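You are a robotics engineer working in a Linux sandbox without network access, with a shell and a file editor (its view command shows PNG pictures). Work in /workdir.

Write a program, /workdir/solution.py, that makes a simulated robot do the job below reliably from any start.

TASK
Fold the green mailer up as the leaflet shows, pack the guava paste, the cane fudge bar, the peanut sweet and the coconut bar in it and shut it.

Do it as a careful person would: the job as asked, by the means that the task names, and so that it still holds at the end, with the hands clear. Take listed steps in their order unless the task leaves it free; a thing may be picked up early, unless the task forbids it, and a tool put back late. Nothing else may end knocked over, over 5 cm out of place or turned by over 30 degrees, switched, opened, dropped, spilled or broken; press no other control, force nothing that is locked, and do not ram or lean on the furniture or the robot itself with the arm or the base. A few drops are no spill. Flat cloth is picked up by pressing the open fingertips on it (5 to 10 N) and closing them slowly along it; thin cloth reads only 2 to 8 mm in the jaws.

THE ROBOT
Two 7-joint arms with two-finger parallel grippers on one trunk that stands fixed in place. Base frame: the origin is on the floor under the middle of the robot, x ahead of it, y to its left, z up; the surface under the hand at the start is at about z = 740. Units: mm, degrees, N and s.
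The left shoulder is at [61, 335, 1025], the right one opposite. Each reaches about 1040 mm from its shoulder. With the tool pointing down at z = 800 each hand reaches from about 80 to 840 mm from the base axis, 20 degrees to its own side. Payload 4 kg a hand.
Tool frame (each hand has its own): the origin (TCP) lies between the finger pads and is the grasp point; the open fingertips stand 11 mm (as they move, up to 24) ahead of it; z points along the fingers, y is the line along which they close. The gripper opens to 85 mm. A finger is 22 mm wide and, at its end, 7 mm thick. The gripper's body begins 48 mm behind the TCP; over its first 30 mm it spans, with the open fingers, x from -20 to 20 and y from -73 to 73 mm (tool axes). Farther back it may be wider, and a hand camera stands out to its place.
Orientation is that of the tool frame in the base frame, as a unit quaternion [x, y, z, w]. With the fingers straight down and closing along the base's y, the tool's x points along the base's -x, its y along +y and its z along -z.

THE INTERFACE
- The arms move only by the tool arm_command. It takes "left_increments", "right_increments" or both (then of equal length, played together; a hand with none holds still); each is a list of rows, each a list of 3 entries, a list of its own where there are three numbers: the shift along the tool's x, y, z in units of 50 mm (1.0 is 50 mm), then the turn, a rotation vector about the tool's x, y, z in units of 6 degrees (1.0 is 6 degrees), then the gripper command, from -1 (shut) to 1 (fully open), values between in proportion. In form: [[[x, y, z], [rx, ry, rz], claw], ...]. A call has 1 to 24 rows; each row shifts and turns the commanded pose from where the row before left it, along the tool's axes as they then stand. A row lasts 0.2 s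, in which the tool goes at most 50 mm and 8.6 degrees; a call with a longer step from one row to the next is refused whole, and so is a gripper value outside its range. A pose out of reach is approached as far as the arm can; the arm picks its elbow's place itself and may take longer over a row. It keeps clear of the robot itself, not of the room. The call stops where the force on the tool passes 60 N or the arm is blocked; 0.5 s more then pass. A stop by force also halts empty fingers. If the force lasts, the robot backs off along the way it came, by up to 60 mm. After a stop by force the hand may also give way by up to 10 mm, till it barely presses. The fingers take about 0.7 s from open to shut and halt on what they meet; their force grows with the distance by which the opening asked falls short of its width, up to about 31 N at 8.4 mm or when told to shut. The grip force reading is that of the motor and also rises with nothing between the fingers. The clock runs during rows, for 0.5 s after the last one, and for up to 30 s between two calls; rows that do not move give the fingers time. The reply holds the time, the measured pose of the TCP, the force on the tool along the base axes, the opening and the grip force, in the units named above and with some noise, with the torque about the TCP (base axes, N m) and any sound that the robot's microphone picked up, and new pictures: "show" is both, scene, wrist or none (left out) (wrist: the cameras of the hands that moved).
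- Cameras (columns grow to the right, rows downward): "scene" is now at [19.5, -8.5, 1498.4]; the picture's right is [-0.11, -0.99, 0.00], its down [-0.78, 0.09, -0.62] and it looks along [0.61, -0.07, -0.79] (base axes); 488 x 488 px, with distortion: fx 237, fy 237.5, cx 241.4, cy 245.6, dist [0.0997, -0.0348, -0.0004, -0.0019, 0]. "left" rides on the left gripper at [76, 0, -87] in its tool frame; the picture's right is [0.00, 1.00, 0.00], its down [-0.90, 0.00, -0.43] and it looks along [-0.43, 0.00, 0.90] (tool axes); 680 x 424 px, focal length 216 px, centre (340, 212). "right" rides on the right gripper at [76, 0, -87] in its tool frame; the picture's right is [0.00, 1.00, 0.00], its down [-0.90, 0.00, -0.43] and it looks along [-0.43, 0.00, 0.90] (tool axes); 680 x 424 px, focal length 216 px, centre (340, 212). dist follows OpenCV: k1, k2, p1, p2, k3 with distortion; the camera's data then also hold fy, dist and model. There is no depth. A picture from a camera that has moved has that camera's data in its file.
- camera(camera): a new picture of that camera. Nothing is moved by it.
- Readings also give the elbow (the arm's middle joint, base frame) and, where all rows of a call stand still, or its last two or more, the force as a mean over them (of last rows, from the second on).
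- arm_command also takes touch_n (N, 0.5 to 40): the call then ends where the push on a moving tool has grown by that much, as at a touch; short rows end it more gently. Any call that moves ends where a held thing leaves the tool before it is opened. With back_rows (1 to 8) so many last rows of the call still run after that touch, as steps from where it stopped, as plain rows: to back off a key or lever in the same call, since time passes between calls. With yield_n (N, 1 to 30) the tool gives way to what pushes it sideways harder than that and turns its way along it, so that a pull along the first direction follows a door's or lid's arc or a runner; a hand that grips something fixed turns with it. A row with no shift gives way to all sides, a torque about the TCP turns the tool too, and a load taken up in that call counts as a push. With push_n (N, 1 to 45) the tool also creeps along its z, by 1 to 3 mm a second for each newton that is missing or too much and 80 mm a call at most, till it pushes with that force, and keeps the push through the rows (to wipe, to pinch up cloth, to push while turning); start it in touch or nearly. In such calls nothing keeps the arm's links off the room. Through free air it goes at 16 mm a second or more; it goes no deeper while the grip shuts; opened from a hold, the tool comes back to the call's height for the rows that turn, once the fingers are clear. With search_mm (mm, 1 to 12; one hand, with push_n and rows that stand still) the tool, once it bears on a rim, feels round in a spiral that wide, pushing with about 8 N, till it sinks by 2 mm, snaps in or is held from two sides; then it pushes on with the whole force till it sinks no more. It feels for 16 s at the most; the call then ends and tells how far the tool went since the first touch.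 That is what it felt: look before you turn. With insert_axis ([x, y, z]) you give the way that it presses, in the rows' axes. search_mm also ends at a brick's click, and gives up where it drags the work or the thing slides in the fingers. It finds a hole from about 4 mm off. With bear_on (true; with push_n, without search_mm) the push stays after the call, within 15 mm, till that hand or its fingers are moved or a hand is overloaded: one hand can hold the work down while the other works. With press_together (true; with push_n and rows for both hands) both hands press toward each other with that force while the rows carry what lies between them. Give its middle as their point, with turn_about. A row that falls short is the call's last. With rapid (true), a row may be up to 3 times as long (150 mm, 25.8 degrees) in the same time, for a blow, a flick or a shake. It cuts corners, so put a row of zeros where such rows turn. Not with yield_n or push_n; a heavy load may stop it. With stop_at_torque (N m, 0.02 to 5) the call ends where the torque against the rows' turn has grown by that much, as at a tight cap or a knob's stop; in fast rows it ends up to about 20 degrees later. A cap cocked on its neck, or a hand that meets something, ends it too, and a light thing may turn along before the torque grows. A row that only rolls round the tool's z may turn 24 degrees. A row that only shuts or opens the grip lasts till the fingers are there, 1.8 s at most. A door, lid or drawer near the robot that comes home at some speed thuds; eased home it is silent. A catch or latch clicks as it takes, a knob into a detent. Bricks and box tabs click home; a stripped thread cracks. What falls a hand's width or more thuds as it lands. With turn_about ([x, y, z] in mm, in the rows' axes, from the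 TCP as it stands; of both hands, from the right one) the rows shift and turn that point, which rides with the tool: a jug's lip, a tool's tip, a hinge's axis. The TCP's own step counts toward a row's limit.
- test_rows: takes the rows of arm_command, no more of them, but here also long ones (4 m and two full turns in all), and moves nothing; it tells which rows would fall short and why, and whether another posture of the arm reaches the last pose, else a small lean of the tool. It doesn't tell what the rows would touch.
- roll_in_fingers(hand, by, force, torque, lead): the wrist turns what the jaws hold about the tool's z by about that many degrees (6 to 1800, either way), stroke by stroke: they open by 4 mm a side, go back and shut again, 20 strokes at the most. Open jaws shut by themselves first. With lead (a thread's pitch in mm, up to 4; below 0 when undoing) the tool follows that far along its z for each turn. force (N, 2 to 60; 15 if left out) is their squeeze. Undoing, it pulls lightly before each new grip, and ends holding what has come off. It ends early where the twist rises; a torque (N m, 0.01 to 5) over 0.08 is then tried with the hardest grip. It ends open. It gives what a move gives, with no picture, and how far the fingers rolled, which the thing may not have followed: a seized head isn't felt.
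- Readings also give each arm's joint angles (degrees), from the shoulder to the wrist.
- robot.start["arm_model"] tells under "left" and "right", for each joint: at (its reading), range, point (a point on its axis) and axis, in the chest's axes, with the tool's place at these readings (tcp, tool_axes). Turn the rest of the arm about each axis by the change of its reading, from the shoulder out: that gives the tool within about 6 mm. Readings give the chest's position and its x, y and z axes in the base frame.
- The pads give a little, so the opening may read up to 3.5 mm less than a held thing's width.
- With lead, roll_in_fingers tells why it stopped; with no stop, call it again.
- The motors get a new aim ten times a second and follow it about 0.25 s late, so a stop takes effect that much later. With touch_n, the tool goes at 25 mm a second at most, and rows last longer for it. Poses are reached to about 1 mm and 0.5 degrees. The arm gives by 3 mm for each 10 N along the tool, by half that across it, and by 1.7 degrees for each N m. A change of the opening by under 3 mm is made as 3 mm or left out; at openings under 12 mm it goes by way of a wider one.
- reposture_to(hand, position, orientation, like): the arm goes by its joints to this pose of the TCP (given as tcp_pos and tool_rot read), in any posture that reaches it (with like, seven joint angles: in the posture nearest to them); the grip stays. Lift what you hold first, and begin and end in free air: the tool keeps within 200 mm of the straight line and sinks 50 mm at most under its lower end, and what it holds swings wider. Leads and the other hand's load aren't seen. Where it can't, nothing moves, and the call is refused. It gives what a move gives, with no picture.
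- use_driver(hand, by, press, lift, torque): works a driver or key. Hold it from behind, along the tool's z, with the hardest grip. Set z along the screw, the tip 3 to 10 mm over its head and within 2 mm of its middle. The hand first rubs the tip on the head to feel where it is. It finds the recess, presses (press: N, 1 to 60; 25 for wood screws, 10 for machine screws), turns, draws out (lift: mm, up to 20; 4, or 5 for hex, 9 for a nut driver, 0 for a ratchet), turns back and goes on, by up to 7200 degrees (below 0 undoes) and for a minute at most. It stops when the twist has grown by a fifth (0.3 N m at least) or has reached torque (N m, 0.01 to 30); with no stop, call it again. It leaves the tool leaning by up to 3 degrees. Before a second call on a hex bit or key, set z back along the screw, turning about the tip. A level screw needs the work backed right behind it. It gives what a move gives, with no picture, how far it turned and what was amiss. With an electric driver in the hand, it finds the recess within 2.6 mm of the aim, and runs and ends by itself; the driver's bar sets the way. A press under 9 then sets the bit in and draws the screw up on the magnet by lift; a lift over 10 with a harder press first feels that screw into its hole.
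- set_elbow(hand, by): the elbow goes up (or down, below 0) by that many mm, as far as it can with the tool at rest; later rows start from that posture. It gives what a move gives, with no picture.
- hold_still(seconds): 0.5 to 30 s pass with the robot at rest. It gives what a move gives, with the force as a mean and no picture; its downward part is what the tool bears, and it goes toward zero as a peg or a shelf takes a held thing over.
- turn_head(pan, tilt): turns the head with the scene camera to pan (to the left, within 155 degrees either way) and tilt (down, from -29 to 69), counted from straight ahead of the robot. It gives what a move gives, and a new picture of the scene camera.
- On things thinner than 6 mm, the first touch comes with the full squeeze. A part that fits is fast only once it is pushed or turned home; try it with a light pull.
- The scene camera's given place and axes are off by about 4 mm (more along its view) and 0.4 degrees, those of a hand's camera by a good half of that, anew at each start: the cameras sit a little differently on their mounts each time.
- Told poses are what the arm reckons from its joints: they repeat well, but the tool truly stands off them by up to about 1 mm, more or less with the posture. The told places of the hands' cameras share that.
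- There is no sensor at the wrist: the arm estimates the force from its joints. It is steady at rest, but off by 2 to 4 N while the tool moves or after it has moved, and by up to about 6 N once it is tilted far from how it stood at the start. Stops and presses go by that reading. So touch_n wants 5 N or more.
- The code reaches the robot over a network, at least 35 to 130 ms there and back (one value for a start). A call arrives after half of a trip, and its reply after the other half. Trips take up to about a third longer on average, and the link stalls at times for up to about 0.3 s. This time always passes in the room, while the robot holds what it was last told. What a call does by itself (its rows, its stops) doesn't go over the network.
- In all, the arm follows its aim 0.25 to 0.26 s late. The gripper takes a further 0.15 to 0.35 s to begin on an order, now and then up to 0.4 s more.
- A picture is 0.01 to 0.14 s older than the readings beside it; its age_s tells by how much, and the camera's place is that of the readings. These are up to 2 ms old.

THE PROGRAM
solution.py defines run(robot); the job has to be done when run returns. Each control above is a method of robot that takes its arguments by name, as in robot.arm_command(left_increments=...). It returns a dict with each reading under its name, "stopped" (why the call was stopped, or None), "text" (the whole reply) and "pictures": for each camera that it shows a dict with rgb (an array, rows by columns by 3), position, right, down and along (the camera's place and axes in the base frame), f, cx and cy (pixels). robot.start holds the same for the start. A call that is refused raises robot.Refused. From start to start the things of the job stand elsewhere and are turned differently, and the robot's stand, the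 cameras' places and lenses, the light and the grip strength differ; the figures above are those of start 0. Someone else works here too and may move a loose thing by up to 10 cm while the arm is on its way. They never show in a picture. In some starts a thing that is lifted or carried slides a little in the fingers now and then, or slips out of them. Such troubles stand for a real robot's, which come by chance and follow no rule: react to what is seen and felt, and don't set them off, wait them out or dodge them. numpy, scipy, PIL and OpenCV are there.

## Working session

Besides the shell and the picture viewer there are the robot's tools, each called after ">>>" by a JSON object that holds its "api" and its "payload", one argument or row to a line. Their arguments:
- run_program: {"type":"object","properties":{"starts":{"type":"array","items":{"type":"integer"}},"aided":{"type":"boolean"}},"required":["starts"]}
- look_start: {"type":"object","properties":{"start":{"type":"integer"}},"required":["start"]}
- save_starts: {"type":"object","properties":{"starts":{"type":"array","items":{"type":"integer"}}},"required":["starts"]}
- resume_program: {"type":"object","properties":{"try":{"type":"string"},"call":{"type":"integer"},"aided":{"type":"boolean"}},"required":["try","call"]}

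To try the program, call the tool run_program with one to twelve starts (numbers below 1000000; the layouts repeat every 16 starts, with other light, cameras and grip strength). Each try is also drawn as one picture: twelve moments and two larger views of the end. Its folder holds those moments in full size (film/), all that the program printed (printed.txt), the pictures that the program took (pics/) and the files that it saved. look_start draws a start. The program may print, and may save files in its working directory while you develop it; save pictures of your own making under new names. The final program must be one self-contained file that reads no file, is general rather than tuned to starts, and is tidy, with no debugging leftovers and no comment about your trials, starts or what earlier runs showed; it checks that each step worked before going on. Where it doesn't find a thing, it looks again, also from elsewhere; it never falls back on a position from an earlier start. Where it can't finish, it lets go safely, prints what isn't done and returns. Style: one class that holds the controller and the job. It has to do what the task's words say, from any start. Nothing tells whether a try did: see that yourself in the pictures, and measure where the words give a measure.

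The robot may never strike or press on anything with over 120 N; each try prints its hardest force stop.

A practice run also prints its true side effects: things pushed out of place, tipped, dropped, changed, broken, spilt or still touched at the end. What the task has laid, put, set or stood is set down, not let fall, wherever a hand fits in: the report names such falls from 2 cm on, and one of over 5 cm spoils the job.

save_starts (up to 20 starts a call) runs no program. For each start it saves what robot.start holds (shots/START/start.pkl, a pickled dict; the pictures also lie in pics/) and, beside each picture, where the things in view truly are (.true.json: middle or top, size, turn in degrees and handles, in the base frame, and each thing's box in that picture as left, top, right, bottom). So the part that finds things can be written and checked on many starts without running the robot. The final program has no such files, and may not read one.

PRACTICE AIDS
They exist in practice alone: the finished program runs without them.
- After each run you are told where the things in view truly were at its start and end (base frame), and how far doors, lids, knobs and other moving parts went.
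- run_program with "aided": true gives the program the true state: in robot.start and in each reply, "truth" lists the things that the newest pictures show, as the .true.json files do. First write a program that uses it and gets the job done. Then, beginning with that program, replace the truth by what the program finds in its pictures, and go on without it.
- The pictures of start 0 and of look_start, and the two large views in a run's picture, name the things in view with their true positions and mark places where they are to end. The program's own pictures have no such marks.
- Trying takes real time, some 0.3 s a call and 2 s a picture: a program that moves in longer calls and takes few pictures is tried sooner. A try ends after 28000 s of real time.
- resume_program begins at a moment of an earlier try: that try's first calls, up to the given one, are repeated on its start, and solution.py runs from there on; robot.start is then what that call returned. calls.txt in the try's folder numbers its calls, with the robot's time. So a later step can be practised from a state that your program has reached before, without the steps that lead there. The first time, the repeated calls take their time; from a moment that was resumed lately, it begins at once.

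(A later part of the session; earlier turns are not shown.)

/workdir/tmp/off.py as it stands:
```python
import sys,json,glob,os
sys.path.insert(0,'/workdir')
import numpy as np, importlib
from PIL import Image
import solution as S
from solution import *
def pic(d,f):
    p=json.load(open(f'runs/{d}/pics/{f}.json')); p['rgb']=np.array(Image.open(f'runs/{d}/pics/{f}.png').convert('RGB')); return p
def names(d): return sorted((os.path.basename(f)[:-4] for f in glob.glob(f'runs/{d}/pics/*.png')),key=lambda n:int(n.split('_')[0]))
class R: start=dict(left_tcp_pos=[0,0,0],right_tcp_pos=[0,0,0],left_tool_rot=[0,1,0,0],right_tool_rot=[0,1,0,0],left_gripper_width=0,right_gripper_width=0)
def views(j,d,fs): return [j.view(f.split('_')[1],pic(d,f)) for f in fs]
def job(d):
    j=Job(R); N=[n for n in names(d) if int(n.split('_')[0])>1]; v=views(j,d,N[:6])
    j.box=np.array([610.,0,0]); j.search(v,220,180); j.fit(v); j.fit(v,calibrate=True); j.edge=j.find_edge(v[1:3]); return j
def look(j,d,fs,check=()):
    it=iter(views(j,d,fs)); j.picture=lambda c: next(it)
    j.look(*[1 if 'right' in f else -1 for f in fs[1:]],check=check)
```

```bash
cd /workdir && python3 tmp/mont33.py 064 >/dev/null; ls runs/064_start203/pics | grep png | tr '\n' ' ' | cut -c1-5000; echo; cat src/d_vision2.py
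```

```text
000_left.png 000_right.png 000_scene.png 001_scene.png 007_scene.png 008_left.png 009_right.png 013_scene.png 014_left.png 015_right.png 020_scene.png 021_right.png 022_left.png 027_left.png 029_left.png 033_left.png 041_scene.png 042_left.png 043_right.png 047_scene.png 048_left.png 049_right.png 056_left.png 058_left.png 062_left.png 070_scene.png 071_left.png 072_right.png 076_scene.png 077_left.png 078_right.png 085_left.png 087_left.png 090_left.png 099_scene.png 1000_scene.png 1001_left.png 1004_right.png 1006_right.png 100_left.png 1011_scene.png 1012_left.png 101_right.png 1020_right.png 1023_scene.png 1024_right.png 1025_left.png 104_scene.png 105_left.png 1061_scene.png 1062_right.png 1063_left.png 106_right.png 113_left.png 115_left.png 118_left.png 126_scene.png 127_left.png 128_right.png 131_scene.png 132_left.png 133_right.png 139_left.png 141_left.png 144_left.png 152_scene.png 153_left.png 154_right.png 157_scene.png 158_left.png 159_right.png 165_left.png 167_left.png 170_left.png 178_scene.png 179_left.png 180_right.png 183_scene.png 184_left.png 185_right.png 191_left.png 193_left.png 196_left.png 204_scene.png 205_left.png 206_right.png 209_scene.png 210_left.png 211_right.png 217_left.png 219_left.png 222_left.png 229_scene.png 230_left.png 231_right.png 234_scene.png 235_left.png 236_right.png 241_left.png 244_left.png 247_left.png 254_scene.png 255_left.png 256_right.png 259_scene.png 260_left.png 261_right.png 266_left.png 268_left.png 272_left.png 275_left.png 277_left.png 280_left.png 287_scene.png 288_left.png 289_right.png 292_scene.png 293_left.png 294_right.png 299_left.png 301_left.png 305_left.png 312_scene.png 313_left.png 314_right.png 317_scene.png 318_left.png 319_right.png 324_left.png 326_left.png 329_left.png 346_scene.png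 347_right.png 348_left.png 350_scene.png 351_left.png 352_right.png 355_scene.png 356_left.png 357_right.png 362_left.png 364_left.png 367_left.png 375_scene.png 376_left.png 377_right.png 380_scene.png 381_left.png 382_right.png 387_left.png 389_left.png 392_left.png 395_left.png 397_left.png 401_left.png 408_scene.png 409_left.png 410_right.png 413_scene.png 414_left.png 415_right.png 420_left.png 422_left.png 425_left.png 433_scene.png 434_left.png 435_right.png 438_scene.png 439_left.png 440_right.png 445_left.png 447_left.png 450_left.png 457_scene.png 458_left.png 459_right.png 462_scene.png 463_left.png 464_right.png 469_left.png 471_left.png 474_left.png 481_scene.png 482_left.png 483_right.png 486_scene.png 487_left.png 488_right.png 493_left.png 495_left.png 498_left.png 505_scene.png 506_left.png 507_right.png 510_scene.png 511_left.png 512_right.png 517_left.png 519_left.png 522_left.png 529_scene.png 530_left.png 531_right.png 534_scene.png 535_left.png 536_right.png 541_left.png 543_left.png 546_left.png 553_scene.png 554_left.png 555_right.png 558_scene.png 559_left.png 560_right.png 565_left.png 567_left.png 570_left.png 577_scene.png 578_left.png 579_right.png 582_scene.png 583_left.png 584_right.png 589_left.png 591_left.png 594_left.png 601_scene.png 602_left.png 603_right.png 606_scene.png 607_left.png 608_right.png 613_left.png 615_left.png 618_left.png 625_scene.png 626_left.png 627_right.png 630_scene.png 631_left.png 632_right.png 637_left.png 639_left.png 642_left.png 658_scene.png 659_right.png 660_left.png 662_scene.png 663_left.png 664_right.png 667_scene.png 668_left.png 669_right.png 674_left.png 676_left.png 679_left.png 682_left.png 695_left.png 697_left.png 711_right.png 713_right.png 725_scene.png 726_right.png 727_left.png 730_scene.png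 731_right.png 732_left.png 737_scene.png 738_right.png 739_left.png 742_scene.png 743_right.png 744_left.png 747_scene.png 748_right.png 749_left.png 755_scene.png 756_right.png 757_left.png 761_scene.png 762_right.png 763_left.png 767_scene.png 768_right.png 769_left.png 772_scene.png 773_right.png 774_left.png 779_scene.png 780_right.png 781_left.png 794_scene.png 795_right.png 809_scene.png 810_right.png 820_scene.png 821_right.png 827_scene.png 828_left.png 838_scene.png 839_left.png 849_scene.png 850_left.png 862_scene.png 863_left.png 888_scene.png 889_right.png 893_scene.png 894_right.png 919_scene.png 920_right.png 921_left.png 925_scene.png 926_right.png 929_left.png 931_left.png 936_scene.png 937_right.png 945_left.png 950_scene.png 951_right.png 954_left.png 956_left.png 961_scene.png 962_right.png 970_left.png 975_scene.png 976_left.png 979_right.png 981_right.png 986_scene.png 987_left.png 995_right.png 

    # ---------------------------------------------------------------- finding the sweets and the table's edge

    @staticmethod
    def wrapper(name, points, blur):
        """The light parts of a sweet's top at points in its own plane, less their mean, and which points count."""
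        length, width, _, printed = SWEETS[name][:4]
        a, b = points[..., 0], points[..., 1]

        def block(half_length, half_width, offset=0.0):
            return 0.5 - 0.5 * np.tanh(np.maximum(np.abs(a) - half_length, np.abs(b - offset) - half_width) / blur)

        model, used = block(length / 2, width / 2), block(length / 2 + 7, width / 2 + 7) > 0.5
        if printed:
            model = (block(length / 2 - 2.2, width / 2 - 2.2) - block(length / 2 - 3.4, width / 2 - 3.4)
                     + 0.55 * block(25, 3.3, 3) + 0.4 * block(19, 2, -9.3))
            used = block(length / 2 + 1, width / 2 + 1) > 0.5
        return used * (model - model[used].mean()), used

    def tops(self, view, name, centre, span, step, floor):
        """The level of a sweet's top seen from above: its xs and ys, its log colours and its light parts."""
        height, printed = SWEETS[name][2:4]
        xs, ys = (c + np.arange(-s, s + 0.1) for c, s in zip(centre, span))
        top = np.log(self.from_above(view, 'rgb', xs, ys, floor + height) + 10)
        light = cv2.GaussianBlur(top[..., 1], (0, 0), 1)
        if printed:
            light = cv2.morphologyEx(light, cv2.MORPH_TOPHAT, cv2.getStructuringElement(cv2.MORPH_ELLIPSE, (15, 15)))
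            light *= 0.7 / (0.15 + cv2.blur(cv2.dilate(light, np.ones((15, 15))), (9, 9)))
        return xs[::step], ys[::step], top[::step, ::step], light[::step, ::step]

    def spot(self, view, name, centre, span, floor=0.0):
        """How well (0 to 1) the best match for a sweet within span of centre fits, and its pose (x, y, yaw)."""
        printed, *ranges = SWEETS[name][3:]
        xs, ys, top, light = self.tops(view, name, centre, np.add(span, 46), 2, floor)
        fitting = cv2.erode(cv2.blur(top.max(2), (3, 3)), np.ones((11, 11))) > np.log(42)
        tint = (cv2.blur(top, (13, 13)) - np.log(view['table'] + 10)) @ [[1, -1], [-1, 2], [0, -1]]
        for values, (low, high) in zip(np.moveaxis(tint, -1, 0), ranges):
            fitting &= (low < values) & (values < high)
        places = np.stack(np.meshgrid(xs, ys, indexing='ij'), -1)
        if self.angles['outer', 1] and not floor:  # what lies in the box is not on the table
            fitting &= (np.abs((places - self.box[:2]) @ self.axes()[:2, :2]) > (103, 64)).any(-1)
        for other in list(SWEETS)[:list(SWEETS).index(name)]:
            if self.sweets.get(other) is not None:
                fitting &= np.linalg.norm(places - self.sweets[other][:2], axis=-1) > 20
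        grid = np.stack(np.meshgrid(*[np.arange(-46, 47, 2.0)] * 2, indexing='ij'), -1)
        yaws, scores = np.arange(0, 360 if printed else 180, 10), []
        for yaw in yaws:
            model, used = self.wrapper(name, grid @ rot(UP, yaw)[:2, :2], 2.0)
            mean, square, product = (cv2.filter2D(image, -1, kernel.astype(np.float32)) for image, kernel in
                                     ((light, used / used.sum()), (light ** 2, used / used.sum()), (light, model)))
            spread = np.sqrt((square - mean ** 2 + 0.04 ** 2) * used.sum() * np.sum(model ** 2))
            scores.append(fitting * product / spread)
        scores, found = np.array(scores)[:, 23:-23, 23:-23], [(0.0, None)]
        for _ in range(20):
            turn, i, j = np.unravel_index(np.argmax(scores), scores.shape)
            if scores[turn, i, j] < 0.3:
                break
            score, pose = self.settle(view, name, np.array([xs[i + 23], ys[j + 23], yaws[turn]]), floor)
            if fitting[np.abs(xs - pose[0]).argmin(), np.abs(ys - pose[1]).argmin()]:
                found.append((score, pose))
            alike = np.abs(wrap(yaws - yaws[turn])) <= (90 if printed else 180)
            scores[alike, max(0, i - 12):i + 13, max(0, j - 12):j + 13] = 0
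        return max(found, key=lambda match: match[0])

    def settle(self, view, name, pose, floor):
        """Refine a sweet's pose; its match is that of the worst fitting half of its top."""
        light = self.tops(view, name, pose[:2], (60, 60), 1, floor)[3]
        grid = np.stack(np.meshgrid(np.arange(-41, 41.1), np.arange(-27, 27.1)), -1)
        model, used = self.wrapper(name, grid, 1.6)

        def likeness(change, part):
            seen = self.read(light, (grid @ rot(UP, pose[2] + change[2])[:2, :2].T + change[:2] + 60)[..., ::-1])[part]
            return np.mean((seen - seen.mean()) * model[part]) / np.sqrt((seen.var() + 0.04 ** 2) * model[part].var())

        change = minimize(lambda change: -likeness(change, used), np.zeros(3), method='Nelder-Mead', options=dict(
            initial_simplex=np.vstack([np.zeros(3), np.diag([1.5, 1.5, 4])]), xatol=0.1)).x
        halves = [used & (side * grid[..., i] > 0) for i in (0, 1) for side in (1, -1)]
        return min(likeness(change, half) for half in halves), pose + change

    def sight(self, views, name, centre, span, floor=0.0):
        """The pose of a sweet in the view that shows it best, or None."""
        score, pose = max((self.spot(view, name, centre, span, floor) for view in views), key=lambda match: match[0])
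        return pose if score > (0.42 if SWEETS[name][3] else 0.6) else None

    def find_edge(self, views):
        """The table's front edge as x at y = 0 and its slope dx/dy, or None."""
        xs, ys = np.arange(300.0, 600), np.arange(-320.0, 321, 8)
        points = []
        for view in views:
            rgb = cv2.blur(self.from_above(view, 'rgb', xs, ys, 0), (1, 3))
            redness = (rgb[..., 0] - rgb[..., 2]) * (rgb[..., 0] > rgb[..., 1])
            wood = cv2.blur(self.from_above(view, 'wood', xs, ys, 0), (1, 25))
            shown = self.from_above({**view, 'all': np.ones_like(view['wood'])}, 'all', xs, ys, 0) > 0.99
            bare = cv2.dilate(self.from_above(view, 'green', xs, ys, 0), np.ones((15, 1))) == 0
            step = np.roll(redness, -3, 0) - np.roll(redness, 3, 0)
            step *= (np.roll(wood, -16, 0) > 0.9) & np.roll(shown, 6, 0) & bare
            step[:8] = step[-30:] = 0
            step = cv2.GaussianBlur(step, (1, 7), 0)
            points += [(xs[step[:, j].argmax()], y) for j, y in enumerate(ys) if step[:, j].max() > 15]
        if len(points) < 20:
            return None
        x, y = np.array(points).T
        slopes = np.arange(-0.15, 0.15, 0.01)
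        near = max((np.abs(x - x0 - slope * y) < 2.5 for slope in slopes for x0 in xs[::2]), key=np.sum)
        return np.polyfit(y[near], x[near], 1)[::-1] if near.sum() >= 20 else None
```

View /workdir/runs/064_start203/film.png

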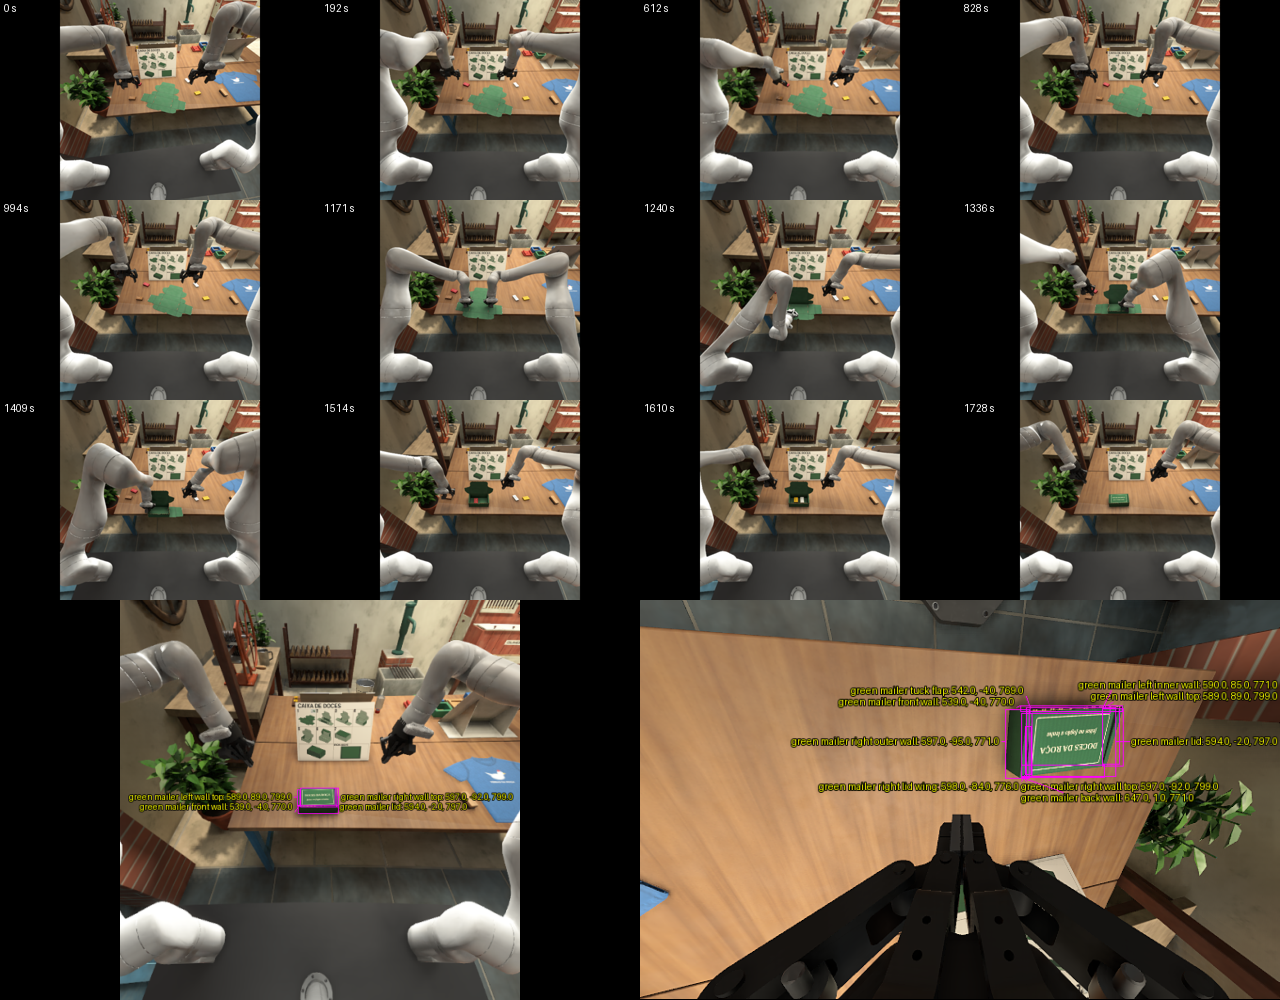

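```bash
cd /workdir && python3 tmp/mp.py 064_start203 027_left 029_left 033_left 048_left 056_left 058_left 674_left 676_left 679_left; cat src/a_head.py; sed -n 1,200p src/c_vision.py
```

```text
"""Fold the green mailer, pack the four sweets in it and shut it.

Box coordinates: u runs along the mailer's long side, v from its front wall to its lid and h up from the
table. A hand, and the side of the box that it works on, is k = 1 (right) or k = -1 (left).
"""
from contextlib import suppress

import cv2
import numpy as np
from scipy.linalg import block_diag
from scipy.optimize import minimize
from scipy.spatial.transform import Rotation

HANDS = {1: 'right', -1: 'left'}
CAMERAS = ('scene', 'left', 'right')
MOUNT_SPREAD = {'scene': (4, 0.4), 'left': (2.3, 0.25), 'right': (2.3, 0.25)}  # mm and degrees
TABLE = 740.0
WOOD = np.float32([1.32, 1, 0.75])  # the table's red, green and blue in neutral light
UP = np.array([0.0, 0.0, 1.0])
DOWN = np.diag([-1.0, 1.0, -1.0])  # fingers down, closing along y, camera toward the robot
ELBOW_OUT = [-35, 38, -75, 88, 35, 84, 138]  # joint angles to start work from
ELBOW_OUT_CAMERA_IN = [-25, 70, -92, 65, 68, 97, 40]
SHOULDER = np.array([61, 335, 1025])
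WRIST = 310  # from the TCP back to the wrist
ARM = 705  # from the shoulder to the wrist, nearly stretched
SKIN = 1.25  # half the card's thickness
TIP = 24.2  # the shut fingertips stand this far ahead of the TCP
CREASE_TIME = 16  # seconds that a wall is held overbent, so that it springs back to upright
HALF_SHUT = 56  # the lid's angle while the tuck flap is folded
SHUT_HEIGHT = 55.5  # of the shut lid near its front edge
PIVOT = (0, 48)  # the middle of the flat blank
WORK_ZONE = [(-245, 245, 15, 122), (0, 290, 122, 232)]  # the table that the hands need while they fold

# The hand as balls (x, y, z, radius) in its tool frame, and the open box as blocks (middle, half size).
HAND_SHAPE = [(0, 0, -100, 55), (0, 0, -170, 58), (0, 0, -245, 58), (0, 0, -320, 60),
              (78, 0, -98, 34), (-42, 0, -100, 28),
              *[(x, side * y, z, radius) for side in (1, -1)
                for x, y, z, radius in ((58, 25, -158, 42), (0, 50, -66, 36), (0, 48, -28, 28))]]
OPEN_BOX = [((0, 0, 0), (97, 60, 60)), ((0, 55, 0), (131, 15, 160)), ((0, 55, 0), (80, 22, 218))]

# The die-cut blank. Panel: (parent, point on its crease, axis of the crease, outline).
PANELS = {
    'base': (None, None, None, [(-93, -54), (93, -54), (93, 54), (-93, 54)]),
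    'front': ('base', (0, -54), (-1, 0), [(-89.5, -111.5), (89.5, -111.5), (89.5, -54), (-89.5, -54)]),
    'back': ('base', (0, 54), (1, 0), [(-89.5, 54), (89.5, 54), (89.5, 112), (-89.5, 112)]),
    'lid': ('back', (0, 112), (1, 0), [(-83, 112), (83, 112), (83, 217), (-83, 217)]),
    'tuck': ('lid', (0, 217), (1, 0), [(-77.5, 217), (77.5, 217), (77.5, 249), (71.5, 261.5), (58, 268),
                                       (-58, 268), (-71.5, 261.5), (-77.5, 249)]),
}
EAR = [(89.5, 57), (136, 57), (139, 61), (139, 93), (114.5, 107.5), (89.5, 109)]
SIDE = {
    'front ear': ('front', 89.5, [(u, -v) for u, v in EAR]),
    'back ear': ('back', 89.5, EAR),
    'outer': ('base', 93, [(93, -55), (151, -55), (151, 55), (93, 55)]),
    'top': ('outer', 151, [(151, -51), (158, -51), (158, 51), (151, 51)]),
    'inner': ('top', 158, [(158, -51), (213.5, -48), (213.5, 48), (158, 51)]),
    'wing': ('lid', 83, [(83, 113), (98, 119), (110, 129), (122.5, 144), (130.5, 159), (130.5, 192), (83, 209.5)]),
}
PANELS.update({(name, k): ((parent, k) if parent in SIDE else parent, (crease * k, 0), (0, -k),
                           [(u * k, v) for u, v in outline])
               for k in HANDS for name, (parent, crease, outline) in SIDE.items()})
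EARS = [(name, k) for name in ('back ear', 'front ear') for k in HANDS]
LID = ('lid', 'tuck', ('wing', 1), ('wing', -1))

# Sweet: length, width, height, whether its wrapper is dark with light print, and the ranges of its top's
# redness (log r/g) and yellowness (log gg/rb) against the table's. In glare a sweet can pass for one that
# comes later in this list.
SWEETS = {
    'guava paste': (66, 40, 20, True, (0.0, 3.0), (-3.0, -0.3)),
    'cane fudge bar': (64, 38, 20, True, (-0.17, 0.17), (-0.22, 0.35)),
    'peanut sweet': (58, 38, 18, False, (-0.35, 0.12), (0.07, 3.0)),
    'coconut bar': (68, 34, 18, False, (-0.45, -0.13), (-0.15, 0.1)),
}


def sind(angle):
    return np.sin(np.radians(angle))


def cosd(angle):
    return np.cos(np.radians(angle))


def wrap(angle, period=360):
    return (angle + period / 2) % period - period / 2


def rot(axis, angle):
    """Matrix of a turn by angle degrees about axis."""
    return cv2.Rodrigues(np.asarray(axis, float) * np.radians(angle) / np.linalg.norm(axis))[0]


def reach(opening):
    """How far the fingertips stand ahead of the TCP at this opening."""
    return np.sqrt(57.5 ** 2 - (opening / 2 - 5.5) ** 2) - 33


class Job:
    """The controller and the job. A step that can't be finished raises RuntimeError."""

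    def __init__(self, robot):
        self.robot = robot
        self.state = robot.start
        self.aim = {k: self.pose(k) for k in HANDS}
        self.grip = {k: min(85.0, self.width(k)) for k in HANDS}
        self.mount = {camera: np.zeros(6) for camera in CAMERAS}
        self.mount_certainty = np.eye(18)
        self.gains = {}
        self.box = np.zeros(3)
        self.angles = dict.fromkeys(PANELS, 0.0)
        self.rim, self.face = self.samples()
        self.sweets = {}
        self.packed = []
        self.piles = dict.fromkeys((-1, 1), 2 * SKIN)
        self.edge = None
        self.table_views = []
        self.clicks = 0
        self.working = 1

    def pose(self, k):
        hand = HANDS[k]
        return (np.array(self.state[hand + '_tcp_pos'], float),
                Rotation.from_quat(self.state[hand + '_tool_rot']).as_matrix())

    def width(self, k):
        return float(self.state[HANDS[k] + '_gripper_width'])

    # ---------------------------------------------------------------- pictures

    def picture(self, camera):
        return self.view(camera, self.robot.camera(camera=camera)['pictures'][camera])

    def colour_balance(self, view):
        """The gains that take a camera's colour cast away, from the brown of the table in its view."""
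        colours = self.from_above(view, 'rgb', np.arange(480.0, 760, 4), np.arange(-400.0, 400, 4), 0).reshape(-1, 3)
        brown = colours[(colours[:, 0] > colours[:, 1]) & (colours[:, 1] > colours[:, 2] + 5)]
        if not len(brown):
            raise RuntimeError('the table is not in view')
        return WOOD / np.median(brown / brown[:, [1]], 0)

    def view(self, camera, picture):
        """A picture with its camera's data and with what in it is green card and what is table."""
        view = dict(camera=camera, rgb=np.asarray(picture['rgb'], np.float32),
                    place=np.array(picture['position'], float),
                    axes=np.array([picture['right'], picture['down'], picture['along']], float),
                    focal=np.array([picture['f'], picture.get('fy', picture['f'])], float),
                    centre=np.array([picture['cx'], picture['cy']]) - 0.5, lens=picture.get('dist'))
        if camera not in self.gains:
            self.gains[camera] = self.colour_balance(view)
        rgb = view['rgb'] * self.gains[camera]
        red, green, blue = cv2.split(cv2.GaussianBlur(rgb, (0, 0), 0.8))
        tint = (green - red) / (green + red + 12)
        wood = (tint < -0.04) & (red > blue + 14)
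        return dict(view, rgb=rgb, contrast=rgb[..., 1] - rgb[..., 0],
                    green=((tint > 0.06) & (green > blue + 2)).astype(np.float32),
                    wood=wood.astype(np.float32), table=np.median(rgb[wood] if wood.any() else rgb[0], 0))

    def project(self, view, points, mount=None):
        """Pixels and depths of points. mount: how the camera sits off its told place (mm) and axes (degrees)."""
        mount = self.mount[view['camera']] if mount is None else mount
        local = ((points - view['place']) @ view['axes'].T - mount[:3]) @ cv2.Rodrigues(np.radians(mount[3:]))[0]
        depth = local[..., 2]
        x, y = np.moveaxis(np.clip(local[..., :2] / np.maximum(depth, 1)[..., None], -20, 20), -1, 0)
        if view['lens'] is not None:
            k1, k2, p1, p2, k3 = view['lens']
            r = np.minimum(x * x + y * y, 2.5)
            gain = 1 + r * (k1 + r * (k2 + r * k3))
            x, y = x * gain + 2 * p1 * x * y + p2 * (r + 2 * x * x), y * gain + p1 * (r + 2 * y * y) + 2 * p2 * x * y
        pixels = np.stack([x, y], -1) * view['focal'] + view['centre']
        return pixels, depth

    @staticmethod
    def read(image, pixels):
        """The image's values at an array (rows, columns, 2) of pixels, zero outside it."""
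        return cv2.remap(image, pixels.astype(np.float32), None, cv2.INTER_LINEAR)

    def from_above(self, view, layer, xs, ys, height):
        """A layer of the view, laid on a level plane: rows along xs, columns along ys."""
        grid = np.stack(np.broadcast_arrays(xs[:, None], ys[None], TABLE + height), -1)
        pixels, depth = self.project(view, grid)
        pixels[depth < 10] = -9
        return self.read(view[layer], pixels)

    # ---------------------------------------------------------------- finding the mailer

    @staticmethod
    def samples():
        """Points along the panels' outlines (panel, point, outward normal) and on their faces (panel, point)."""
        rim, face = [], []
        for index, (*_, outline) in enumerate(PANELS.values()):
            corners = np.array(outline, float)
            for a, b in zip(corners, np.roll(corners, -1, 0)):
                length = np.linalg.norm(b - a)
                normal = np.array([b[1] - a[1], a[0] - b[0]]) / length
                normal *= np.sign(normal @ (a - corners.mean(0)))
                count = int(length // 5) + 1
                rim += [(index, *(a + (b - a) * (i + 0.5) / count), 0, *normal, 0) for i in range(count)]
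            contour = corners.astype(np.float32)
            face += [(index, u, v, 0) for u in range(-209, 212, 22) for v in range(-99, 269, 22)
                     if cv2.pointPolygonTest(contour, (u, v), True) > 2]
        rim, face = np.array(rim), np.array(face, float)
        return (rim[:, 0].astype(int), rim[:, 1:4], rim[:, 4:]), (face[:, 0].astype(int), face[:, 1:])

    @staticmethod
    def fold(box, angles):
        """Turn and shift of each panel, for a box pose (x, y, yaw) and the creases' angles."""
        placed = {'base': (rot(UP, box[2]), np.array([box[0], box[1], TABLE + SKIN]))}
        for name, (parent, point, axis, _) in list(PANELS.items())[1:]:
            turn, shift = placed[parent]
            bend, point = rot([*axis, 0], angles[name]), np.array([*point, 0.0])
            placed[name] = turn @ bend, shift + turn @ (point - bend @ point)
        return [np.array(part) for part in zip(*placed.values())]

    def outline(self, folded, pick=slice(None)):
        """Points of the panels' outlines, and the outward normals there."""
        panel, point, normal = (part[pick] for part in self.rim)
        turn, shift = folded[0][panel], folded[1][panel]
        return np.einsum('nij,nj->ni', turn, point + 0.5 * normal) + shift, np.einsum('nij,nj->ni', turn, normal)

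    def silhouette(self, view, folded):
        pixels, depth = self.project(view, self.outline(folded)[0])
        mask = np.zeros(view['green'].shape, np.uint8)
        for index in range(len(PANELS)):
            corners = pixels[(self.rim[0] == index) & (depth > 10)]
            if len(corners) > 2:
                cv2.fillPoly(mask, [np.round(corners * 8).astype(np.int32)], 1, shift=3)
        return mask

    def match(self, view, folded, window):
        """Where the picture turns from green to wood, within window mm of the expected silhouette."""
        points, normals = self.outline(folded)
        pixels, depth = self.project(view, points)
        along = np.cross(folded[0][self.rim[0]][:, :, 2], normals)
        across = (self.project(view, points + along)[0] - pixels) @ [[0, 1], [-1, 0]]
        across /= np.linalg.norm(across, axis=1)[:, None] + 1e-9
        across *= np.sign(np.sum(across * (self.project(view, points + normals)[0] - pixels), 1))[:, None]
        covered = self.read(self.silhouette(view, folded), pixels[:, None] + across[:, None] * [[-2.5], [2], [4]])
        pick = np.flatnonzero((depth > 40) & (covered[:, 0] > 0) & (covered[:, 1:].max(1) == 0))
        if not len(pick):
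            return pick, pixels[pick], across[pick], depth[pick]
        pixels, across, scale = pixels[pick], across[pick], depth[pick] / view['focal'][0]
        offsets = np.arange(-30, 30.1, 0.5)
        line = pixels[:, None] + across[:, None] * offsets[:, None]
        inside = np.float32([[0, 1, 1, 1, 1, 0, 0, 0, 0, 0, 0, 0, 0]]) / 4
        contrast = self.read(view['contrast'], line)
        step = cv2.filter2D(contrast, -1, np.float32([[1, 2, 3, 3, 2, 0, -2, -3, -3, -2, -1]]) / 11)
        clear = ((cv2.filter2D(self.read(view['green'], line), -1, inside) > 0.6)
                 & (cv2.filter2D(self.read(view['wood'], line), -1, inside[:, ::-1]) > 0.6))
        far = np.abs(offsets) / np.clip(window / scale, 2, 26)[:, None]
        peak = (step >= np.roll(step, 1, 1)) & (step > np.roll(step, -1, 1))
        score = step * (clear & peak & (far < 1)) * (1 - 0.5 * far)
        rows = np.flatnonzero(score.max(1) > 8)
        best = score.argmax(1)[rows]
        before, at, after = (step[rows, best + i] for i in (-1, 0, 1))
        offset = offsets[best] + 0.25 * (before - after) / (before - 2 * at + after)
        return pick[rows], pixels[rows] + across[rows] * offset[:, None], across[rows], scale[rows]

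    def fit(self, views, loose=(), calibrate=False):
        """Fit the box pose and the loose creases to the green outline. Returns how uncertain the pose is left (mm).

        To calibrate is to fit the cameras' mounts as well, adding to what earlier pictures told of them.
        """
        cameras = CAMERAS if calibrate else ()
        spread = np.r_[10, 10, 5, [6] * len(loose), np.repeat([MOUNT_SPREAD[camera] for camera in cameras], 3)]
        prior = np.r_[self.box, [self.angles[name] for name in loose],
                      np.ravel([self.mount[camera] for camera in cameras])]
        known = block_diag(np.eye(3 + len(loose)), *[self.mount_certainty] * calibrate)

        def unpack(x):
            mounts = dict(zip(cameras, x[3 + len(loose):].reshape(-1, 6)))
            return x[:3], {**self.angles, **dict(zip(loose, x[3:]))}, {**self.mount, **mounts}

        def misses(x):
            box, angles, mounts = unpack(x)
            folded, parts = self.fold(box, angles), []
            for view, (pick, seen, across, scale) in zip(views, matches):
                pixels = self.project(view, self.outline(folded, pick)[0], mounts[view['camera']])[0]
                parts.append(np.sum((pixels - seen) * across, 1) * scale / np.hypot(0.6, 0.4 * scale))
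            return np.concatenate(parts)

        x = prior.copy()
        for window in (14, 8, 5, 3):
            box, angles, self.mount = unpack(x)
            matches = [self.match(view, self.fold(box, angles), window) for view in views]
            miss = misses(x)
            slope = np.array([(misses(x + 0.01 * spread * unit) - miss) / 0.01 for unit in np.eye(len(x))]).T
            change = np.zeros(len(x))
            for softness in np.geomspace(window, window / 3, 6):
                weight = 0.25 / (1 + ((miss + slope @ change) / softness) ** 2) ** 2
                normal = slope.T @ (slope * weight[:, None]) + known
                change = -np.linalg.solve(normal, slope.T @ (weight * miss) + known @ ((x - prior) / spread))
            x += change * spread
        self.box, self.angles, self.mount = unpack(x)
        variance = np.linalg.inv(normal)
        if calibrate:
            self.mount_certainty = np.linalg.inv(variance[-18:, -18:])
        return np.max(np.sqrt(np.diag(variance))[:3] * spread[:3] * [1, 1, 2])

    def cover(self, views, boxes):
        """For each box pose, the shares of the card's area that the views show as green and as wood."""
        turn, shift = self.fold(np.zeros(3), self.angles)
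        panel, point = self.face
        u, v, z = (np.einsum('nij,nj->ni', turn[panel], point) + shift[panel]).T
        x, y, yaw = np.asarray(boxes).T[:, :, None]
        x, y = x + u * cosd(yaw) - v * sind(yaw), y + u * sind(yaw) + v * cosd(yaw)
        points = np.stack(np.broadcast_arrays(x, y, z), -1)
        shares = np.zeros((2, len(points)))
        for view in views:
            pixels, depth = self.project(view, points)
            pixels[depth < 10] = -9
            shares += [self.read(view[layer], pixels).mean(1) for layer in ('green', 'wood')]
        return shares / len(views)

    def search(self, views, span, turn):
        """Coarse to fine search for the box pose, within span mm and turn degrees of the one believed."""
        for shift_step, turn_step in ((span / 6, min(8, turn / 3)), (span / 24, 2.5), (2.5, 1)):
            shifts = np.arange(-span, span + 0.1, shift_step)
            grid = np.stack(np.meshgrid(shifts, shifts, np.arange(-turn, turn + 0.1, turn_step)), -1).reshape(-1, 3)
            green, wood = self.cover(views, self.box + grid)
            self.box = self.box + grid[np.argmax(green - wood - 1e-5 * np.abs(grid).sum(1))]
            span, turn = shift_step * 1.25, turn_step * 1.25

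    def likeliest(self, views, name, candidates):
        """The angle of a crease as believed, unless one of the candidates explains the pictures clearly better."""
        values = []
        for view in views:
            pixel_area = (np.linalg.norm(view['place'] - self.at(0, 0, 30)) / view['focal'][0]) ** 2
```

View /workdir/tmp/m.png

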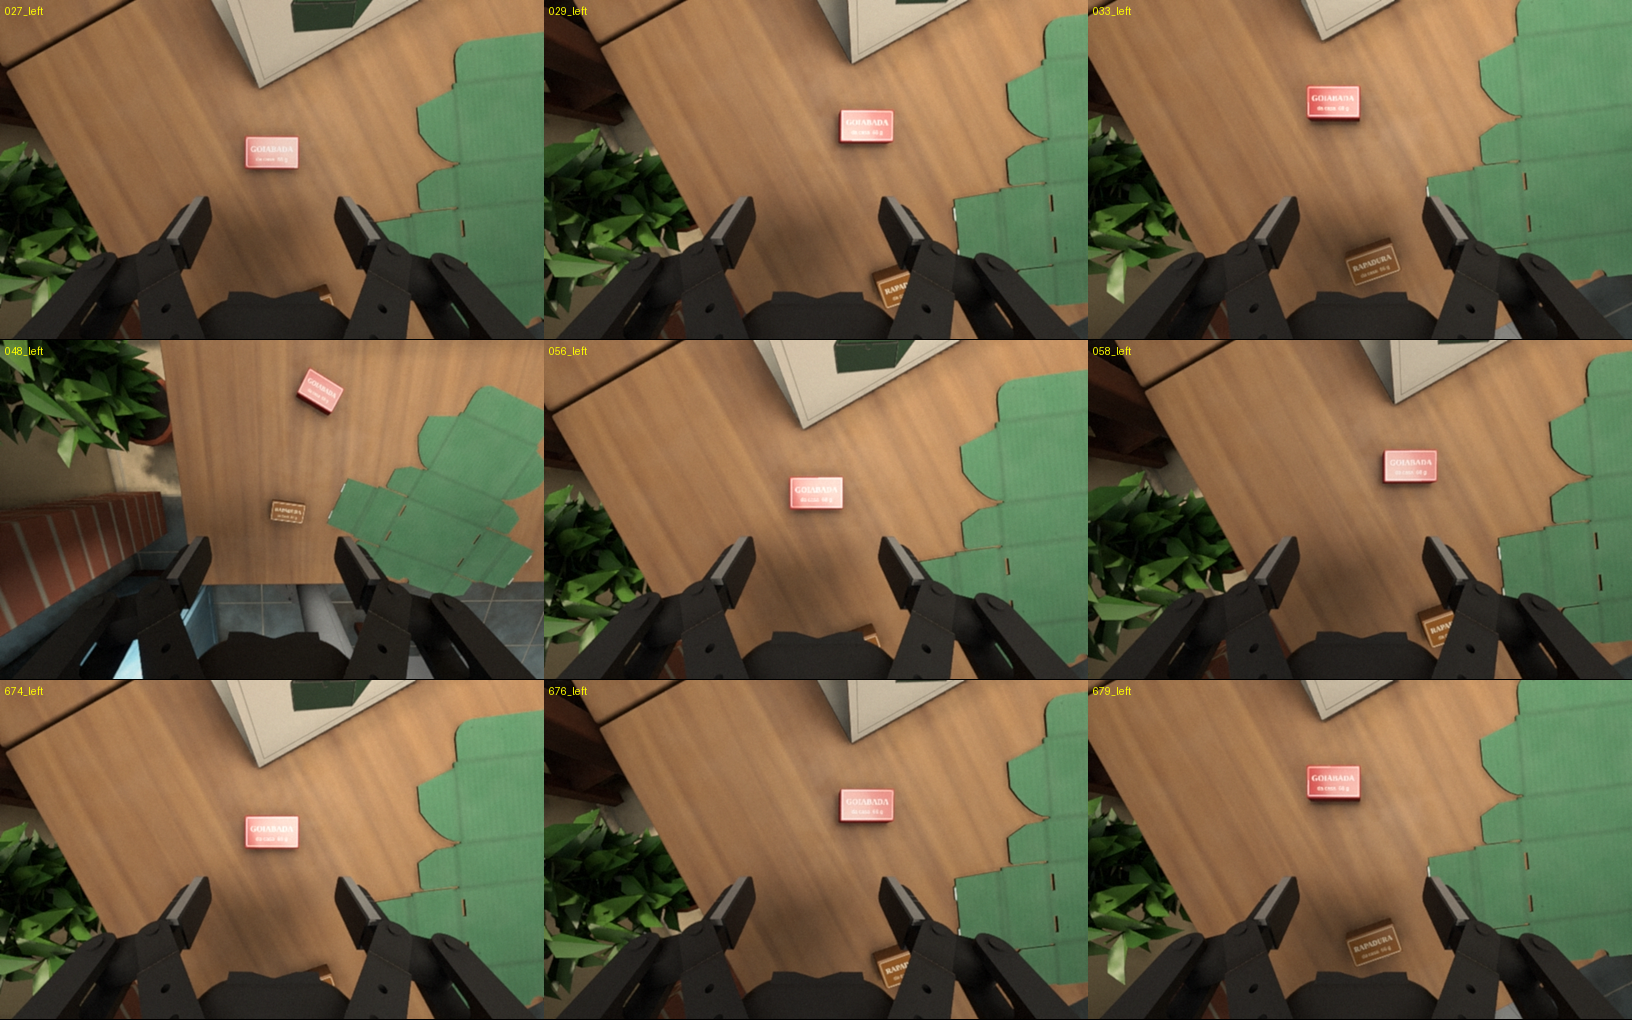

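```bash
cd /workdir && ls tmp/*.py dev | tr '\n' ' '; echo; cat runs/064_start203/pics/027_left.json; echo; ls shots | tr '\n' ' '; nproc
```

```text
tmp/dev_053.py tmp/feas.py tmp/fp.py tmp/fp2.py tmp/g1.py tmp/ik1.py tmp/lib2.py tmp/mkp.py tmp/mont33.py tmp/mp.py tmp/nr.py tmp/o.py tmp/o134.py tmp/off.py tmp/p.py tmp/p2.py tmp/p3.py tmp/p4.py tmp/p5.py tmp/p6.py tmp/p_truth.py tmp/peek.py tmp/peek2.py tmp/peek3.py tmp/rep.py tmp/sc.py tmp/slips.py tmp/solution_034.py tmp/solution_043.py tmp/solution_048.py tmp/solution_049.py tmp/solution_057.py tmp/st134.py tmp/t1.py tmp/t10.py tmp/t11.py tmp/t2.py tmp/t20.py tmp/t21.py tmp/t22.py tmp/t23.py tmp/t24.py tmp/t25.py tmp/t26.py tmp/t27.py tmp/t3.py tmp/t30.py tmp/t31.py tmp/t32.py tmp/t4.py tmp/t40.py tmp/t41.py tmp/t42.py tmp/t43.py tmp/t44.py tmp/t45.py tmp/t46.py tmp/t47.py tmp/t48.py tmp/t49.py tmp/t5.py tmp/t6.py tmp/t60.py tmp/t61.py tmp/t62.py tmp/t63.py tmp/t7.py tmp/t8.py tmp/t9.py tmp/tab.py tmp/z.py  dev: aid.py core.py e1.py e2.py e3.py e4.py e5.py e6.py e7.py e8.py lib.py lk.py r1.py r2.py r3.py r4.py r5.py r6.py r7.py r8.py steps.py tv.py vis.py 
{"position": [819.6, 146.7, 972.7], "right": [-0.469, -0.8832, 0.0007], "down": [-0.8829, 0.4689, 0.0236], "along": [-0.0212, 0.0105, -0.9997], "f": 215.5, "cx": 340.0, "cy": 212.0, "age_s": 0.05}
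0 1 10 11 12 13 14 15 2 3 4 5 6 7 8 9 2
```

```bash
cd /workdir && cat tmp/lib2.py; echo ------; cat tmp/t63.py; echo ------; cat tmp/t62.py; echo -----; cat tmp/t60.py; echo ----; cat tmp/t49.py
```

```text
def truth(j,cams=CAMERAS):
    T={}
    for c in cams:
        for t in j.robot.camera(camera=c).get('truth') or []: T[t['name']]=t
    return T
def tr(j,names=('right outer wall','right wall top','right inner wall','right front ear','right back ear','front wall','back wall')):
    T=truth(j)
    return ' '.join(f"{short(TRUE[n[13:]])}={t['now']:.0f}" for n,t in sorted(T.items()) if n[13:] in names)+(' box '+str(T['green mailer']['centre'])+str(T['green mailer']['yaw'])+' tilt '+str(T['green mailer']['tilt']) if 'green mailer' in T else '')
def box_from(j,k,f):
    p,R=j.pose(k); j.box=np.array([0,0,-90.]); q,Q=f()[:2]
    j.box[2]+=Rotation.from_matrix(R@Q.T).as_rotvec(degrees=True)[2]; j.box[:2]=(p-f()[0])[:2]; log('believed',np.round(j.box,1))
------
import glob,pickle,numpy as np,re
for d in sorted(glob.glob('runs/057_*')):
    L=open(d+'/log.txt').read()
    ns=re.findall(r'look shut#(\d+)',L)
    print(d[-3:], re.findall(r'\[close_lid:134[14]\] [\d.]+(.*)',L), re.findall(r'\[press_lid:1354\] [\d.]+ . e=\S+,(\d+) ',L))
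    for n in (ns[0],ns[-1]):
        T=pickle.load(open(f'{d}/look{int(n):02}.pkl','rb'))['truth']; b=T.get('green mailer')
        o=[]
        for k,t in T.items():
            if k.split()[0] in('guava','cane','peanut','coconut'):
                if b:
                    a=np.radians(b['yaw']); p=np.array(t['centre'])-b['centre']; u=p[0]*np.cos(a)+p[1]*np.sin(a); v=-p[0]*np.sin(a)+p[1]*np.cos(a)
                    o.append(f"{k[:4]} {u:.0f},{v:.0f},{p[2]:.0f} y{(t['yaw']-b['yaw'])%180:.0f}"+(f" t{t['tilt']:.0f}" if t.get('tilt',0)>1 else ''))
            elif k[13:] in('front wall','back wall','left inner wall','right inner wall'): o.append(f"{k[13:18]}={t['now']}")
        print('    ',*o,sep=' | ')
------
import glob,re,numpy as np,collections
D=collections.defaultdict(list)
for f in sorted(glob.glob('runs/04[27]*/log.txt')+glob.glob('runs/030*/log.txt')):
    L=open(f).read().split('\n'); new='030' not in f
    for i,l in enumerate(L):
        m=re.match(r'\[(\w+):(\d+)\] [\d.]+(.*)',l)
        if m and new:
            key=m[1]+':'+m[2]+('' if '042' in f else 'b')
            if '042' not in f: continue
            F=[max(abs(int(x)) for x in g) for g in re.findall(r'F=(-?\d+),(-?\d+),(-?\d+)',l)]
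            if F: D[key+' F'].append(max(F))
            w=re.findall(r'w=([\d.]+)',l)
            if w and m[1] in('roll_in','pinch_wall','fold_wings','fold_tuck'): D[key+' w']+=list(map(float,w))
            e=re.findall(r'e=-?\d+,-?\d+,(-?\d+)',l)
            if e and m[1] in('roll_in','press','press_lid'): D[key+' ez']+=list(map(int,e))
        m=re.match(r'\s+look (\w+)#',l)
        if m:
            for n in('front','back'):
                a=re.search(r' %s=(\d+)'%n,l)
                if a: D[f'look {m[1]} {n}'].append(int(a[1]))
            g=re.search(r'gw ([\d.]+),([\d.]+)',l)
            if g: D[f'look {m[1]} green'].append(float(g[1])); D[f'look {m[1]} wood/green'].append(round(float(g[2])/max(float(g[1]),.01),3))
for k in sorted(D):
    v=np.array(D[k]); 
    if k.endswith(' F') and v.max()<14: continue
    print(f'{k:32s} n={len(v):3d} min {v.min():6.2f} med {np.median(v):6.2f} max {v.max():6.2f}')
-----
import sys; sys.path.insert(0,'tmp')
from off import *
d='049_start148'
j=job(d); print('edge',j.edge,'box',j.box)
def setup():
    j.box=j.at_edge(17); j.angles.update(front=88,back=88); 
    for e in EARS: j.angles[e]=90
    j.set_side(-1,90,90,90)
def ov(k):
    x,y,_=j.at(225*k,-45,0); return j.edge[0]+j.edge[1]*y-x
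setup(); j.set_side(-1,0,0,0)
look(j,d,['170_scene','171_left']); print(j.box,ov(1),ov(-1))
setup()
for fs in (['197_scene','198_right'],['213_scene','214_right','215_left'],['216_scene','217_right','218_left'],['223_scene','224_right'],['228_scene','229_right']):
    look(j,d,fs); print(fs,j.box.round(1),round(ov(1),1),round(ov(-1),1), j.find_edge(views(j,d,fs[1:])))
----
import sys; sys.path.insert(0,'tmp')
from t41 import *
r,J,groups,pic=setup('049_start161')
J.box=np.array([592,0,-90.]); J.packed=[1]
J.angles.update({n:90 for n in J.angles if n!='base'}); J.angles.update(dict.fromkeys(S.LID,0))
for g,shut in zip(groups[-3:],(0,1,1)):
    if shut: J.angles.update(dict.fromkeys(S.LID,90))
    r.m=g; J.look(1,-1,check=S.LID); print(g['scene'],J.box.round(1),{k:round(float(J.angles[k]),1) for k in ('front','back',*S.LID)})
M=[]
for n in ('432_right','433_left','452_right','453_left'):
    im=pic(n)['rgb']; im=im[50:210,390:630] if 'right' in n else im[40:200,50:290]
    M.append(cv2.resize(np.clip(im*1.4,0,255).astype(np.uint8),None,fx=3,fy=3,interpolation=cv2.INTER_CUBIC))
Image.fromarray(np.vstack([np.hstack(M[:2]),np.hstack(M[2:])])).save('tmp/m.png')
```

```bash
cd /workdir && cat tmp/off.py; echo -----; grep -l "sight\|spot" tmp/*.py dev/*.py | grep -v solution_ ; echo; cat tmp/g1.py | head -60; sed -n 200,300p src/c_vision.py
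```

```text
import sys,json,glob,os
sys.path.insert(0,'/workdir')
import numpy as np, importlib
from PIL import Image
import solution as S
from solution import *
def pic(d,f):
    p=json.load(open(f'runs/{d}/pics/{f}.json')); p['rgb']=np.array(Image.open(f'runs/{d}/pics/{f}.png').convert('RGB')); return p
def names(d): return sorted((os.path.basename(f)[:-4] for f in glob.glob(f'runs/{d}/pics/*.png')),key=lambda n:int(n.split('_')[0]))
class R: start=dict(left_tcp_pos=[0,0,0],right_tcp_pos=[0,0,0],left_tool_rot=[0,1,0,0],right_tool_rot=[0,1,0,0],left_gripper_width=0,right_gripper_width=0)
def views(j,d,fs): return [j.view(f.split('_')[1],pic(d,f)) for f in fs]
def job(d):
    j=Job(R); N=[n for n in names(d) if int(n.split('_')[0])>1]; v=views(j,d,N[:6])
    j.box=np.array([610.,0,0]); j.search(v,220,180); j.fit(v); j.fit(v,calibrate=True); j.edge=j.find_edge(v[1:3]); return j
def look(j,d,fs,check=()):
    it=iter(views(j,d,fs)); j.picture=lambda c: next(it)
    j.look(*[1 if 'right' in f else -1 for f in fs[1:]],check=check)
-----
tmp/dev_053.py
tmp/fp.py
tmp/fp2.py
tmp/o134.py
tmp/rep.py
tmp/sc.py
tmp/slips.py
tmp/st134.py
tmp/t10.py
tmp/t11.py
tmp/t21.py
tmp/t22.py
tmp/t25.py
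tmp/t26.py
tmp/t27.py
tmp/t32.py
tmp/t44.py
tmp/t6.py
tmp/t7.py
dev/aid.py

import sys; sys.path.insert(0,'/workdir/sur')
from sim import *
r=Sim(10); r.H['left']['g']=0; r.run(1.5); p,R=r.pose('left')
for i,V,E in r.geomfaces():
    n=r.m.geom(i).name
    if n.startswith('l.a'):
        P=((V@r.d.geom_xmat[i].reshape(3,3).T+r.d.geom_xpos[i]*1000)-p)@R
        print(n,sorted(set((round(abs(y)),round(24.2-z)) for x,y,z in P)))
            pixel_area = (np.linalg.norm(view['place'] - self.at(0, 0, 30)) / view['focal'][0]) ** 2
            value = 1.4 * view['green'] - 0.6 * view['wood'] - 0.4
            values.append(value * min(pixel_area, 3))
        candidates, scores = [self.angles[name], *candidates], []
        for angle in candidates:
            folded = self.fold(self.box, {**self.angles, name: angle})
            scores.append(sum(value[self.silhouette(view, folded) > 0].sum() for view, value in zip(views, values)))
        scores[0] += 900 if name in EARS else 400
        return candidates[int(np.argmax(scores))]

    def look(self, *hands, check=()):
        """Find the mailer anew with the head's and these hands' cameras, and measure the creases to check."""
        views = [self.picture(camera) for camera in ('scene', *(HANDS[k] for k in hands))]
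        loose = [name for name, angle in self.angles.items() if name in ('front', 'back', 'lid') and angle > 20]
        if self.angles['back'] > 20:
            loose = list(dict.fromkeys([*loose, 'lid', ('wing', 1), ('wing', -1)]))
        start, fits = (self.box, self.angles), []
        for turn in (0, 40, 180):
            self.box, self.angles = start[0], dict(start[1])
            if turn:
                self.search(views, 132, turn)
            if not fits or self.off(fits[0][2]) > 7:
                doubt = self.fit(views, loose)
                for name in check:
                    self.angles[name] = self.likeliest(views, name, range(-10, 101, 10))
                if check:
                    doubt = self.fit(views, loose)
                green, wood = self.cover(views[1:], [self.box])[:, 0]  # the arms are in the head camera's way
                clear = doubt < 3 and green > 0.2 and wood < (0.35 if self.packed else 0.12) * green
                fits.append((clear, green - wood - 0.04 * bool(turn), self.box, self.angles))
            clear, _, self.box, self.angles = max(fits, key=lambda fit: fit[:2])
            if clear and turn:
                if not any(self.angles.values()):
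                    self.fit(views, calibrate=True)
                return
        self.box, self.angles = start
        raise RuntimeError('the mailer is not seen clearly')
```

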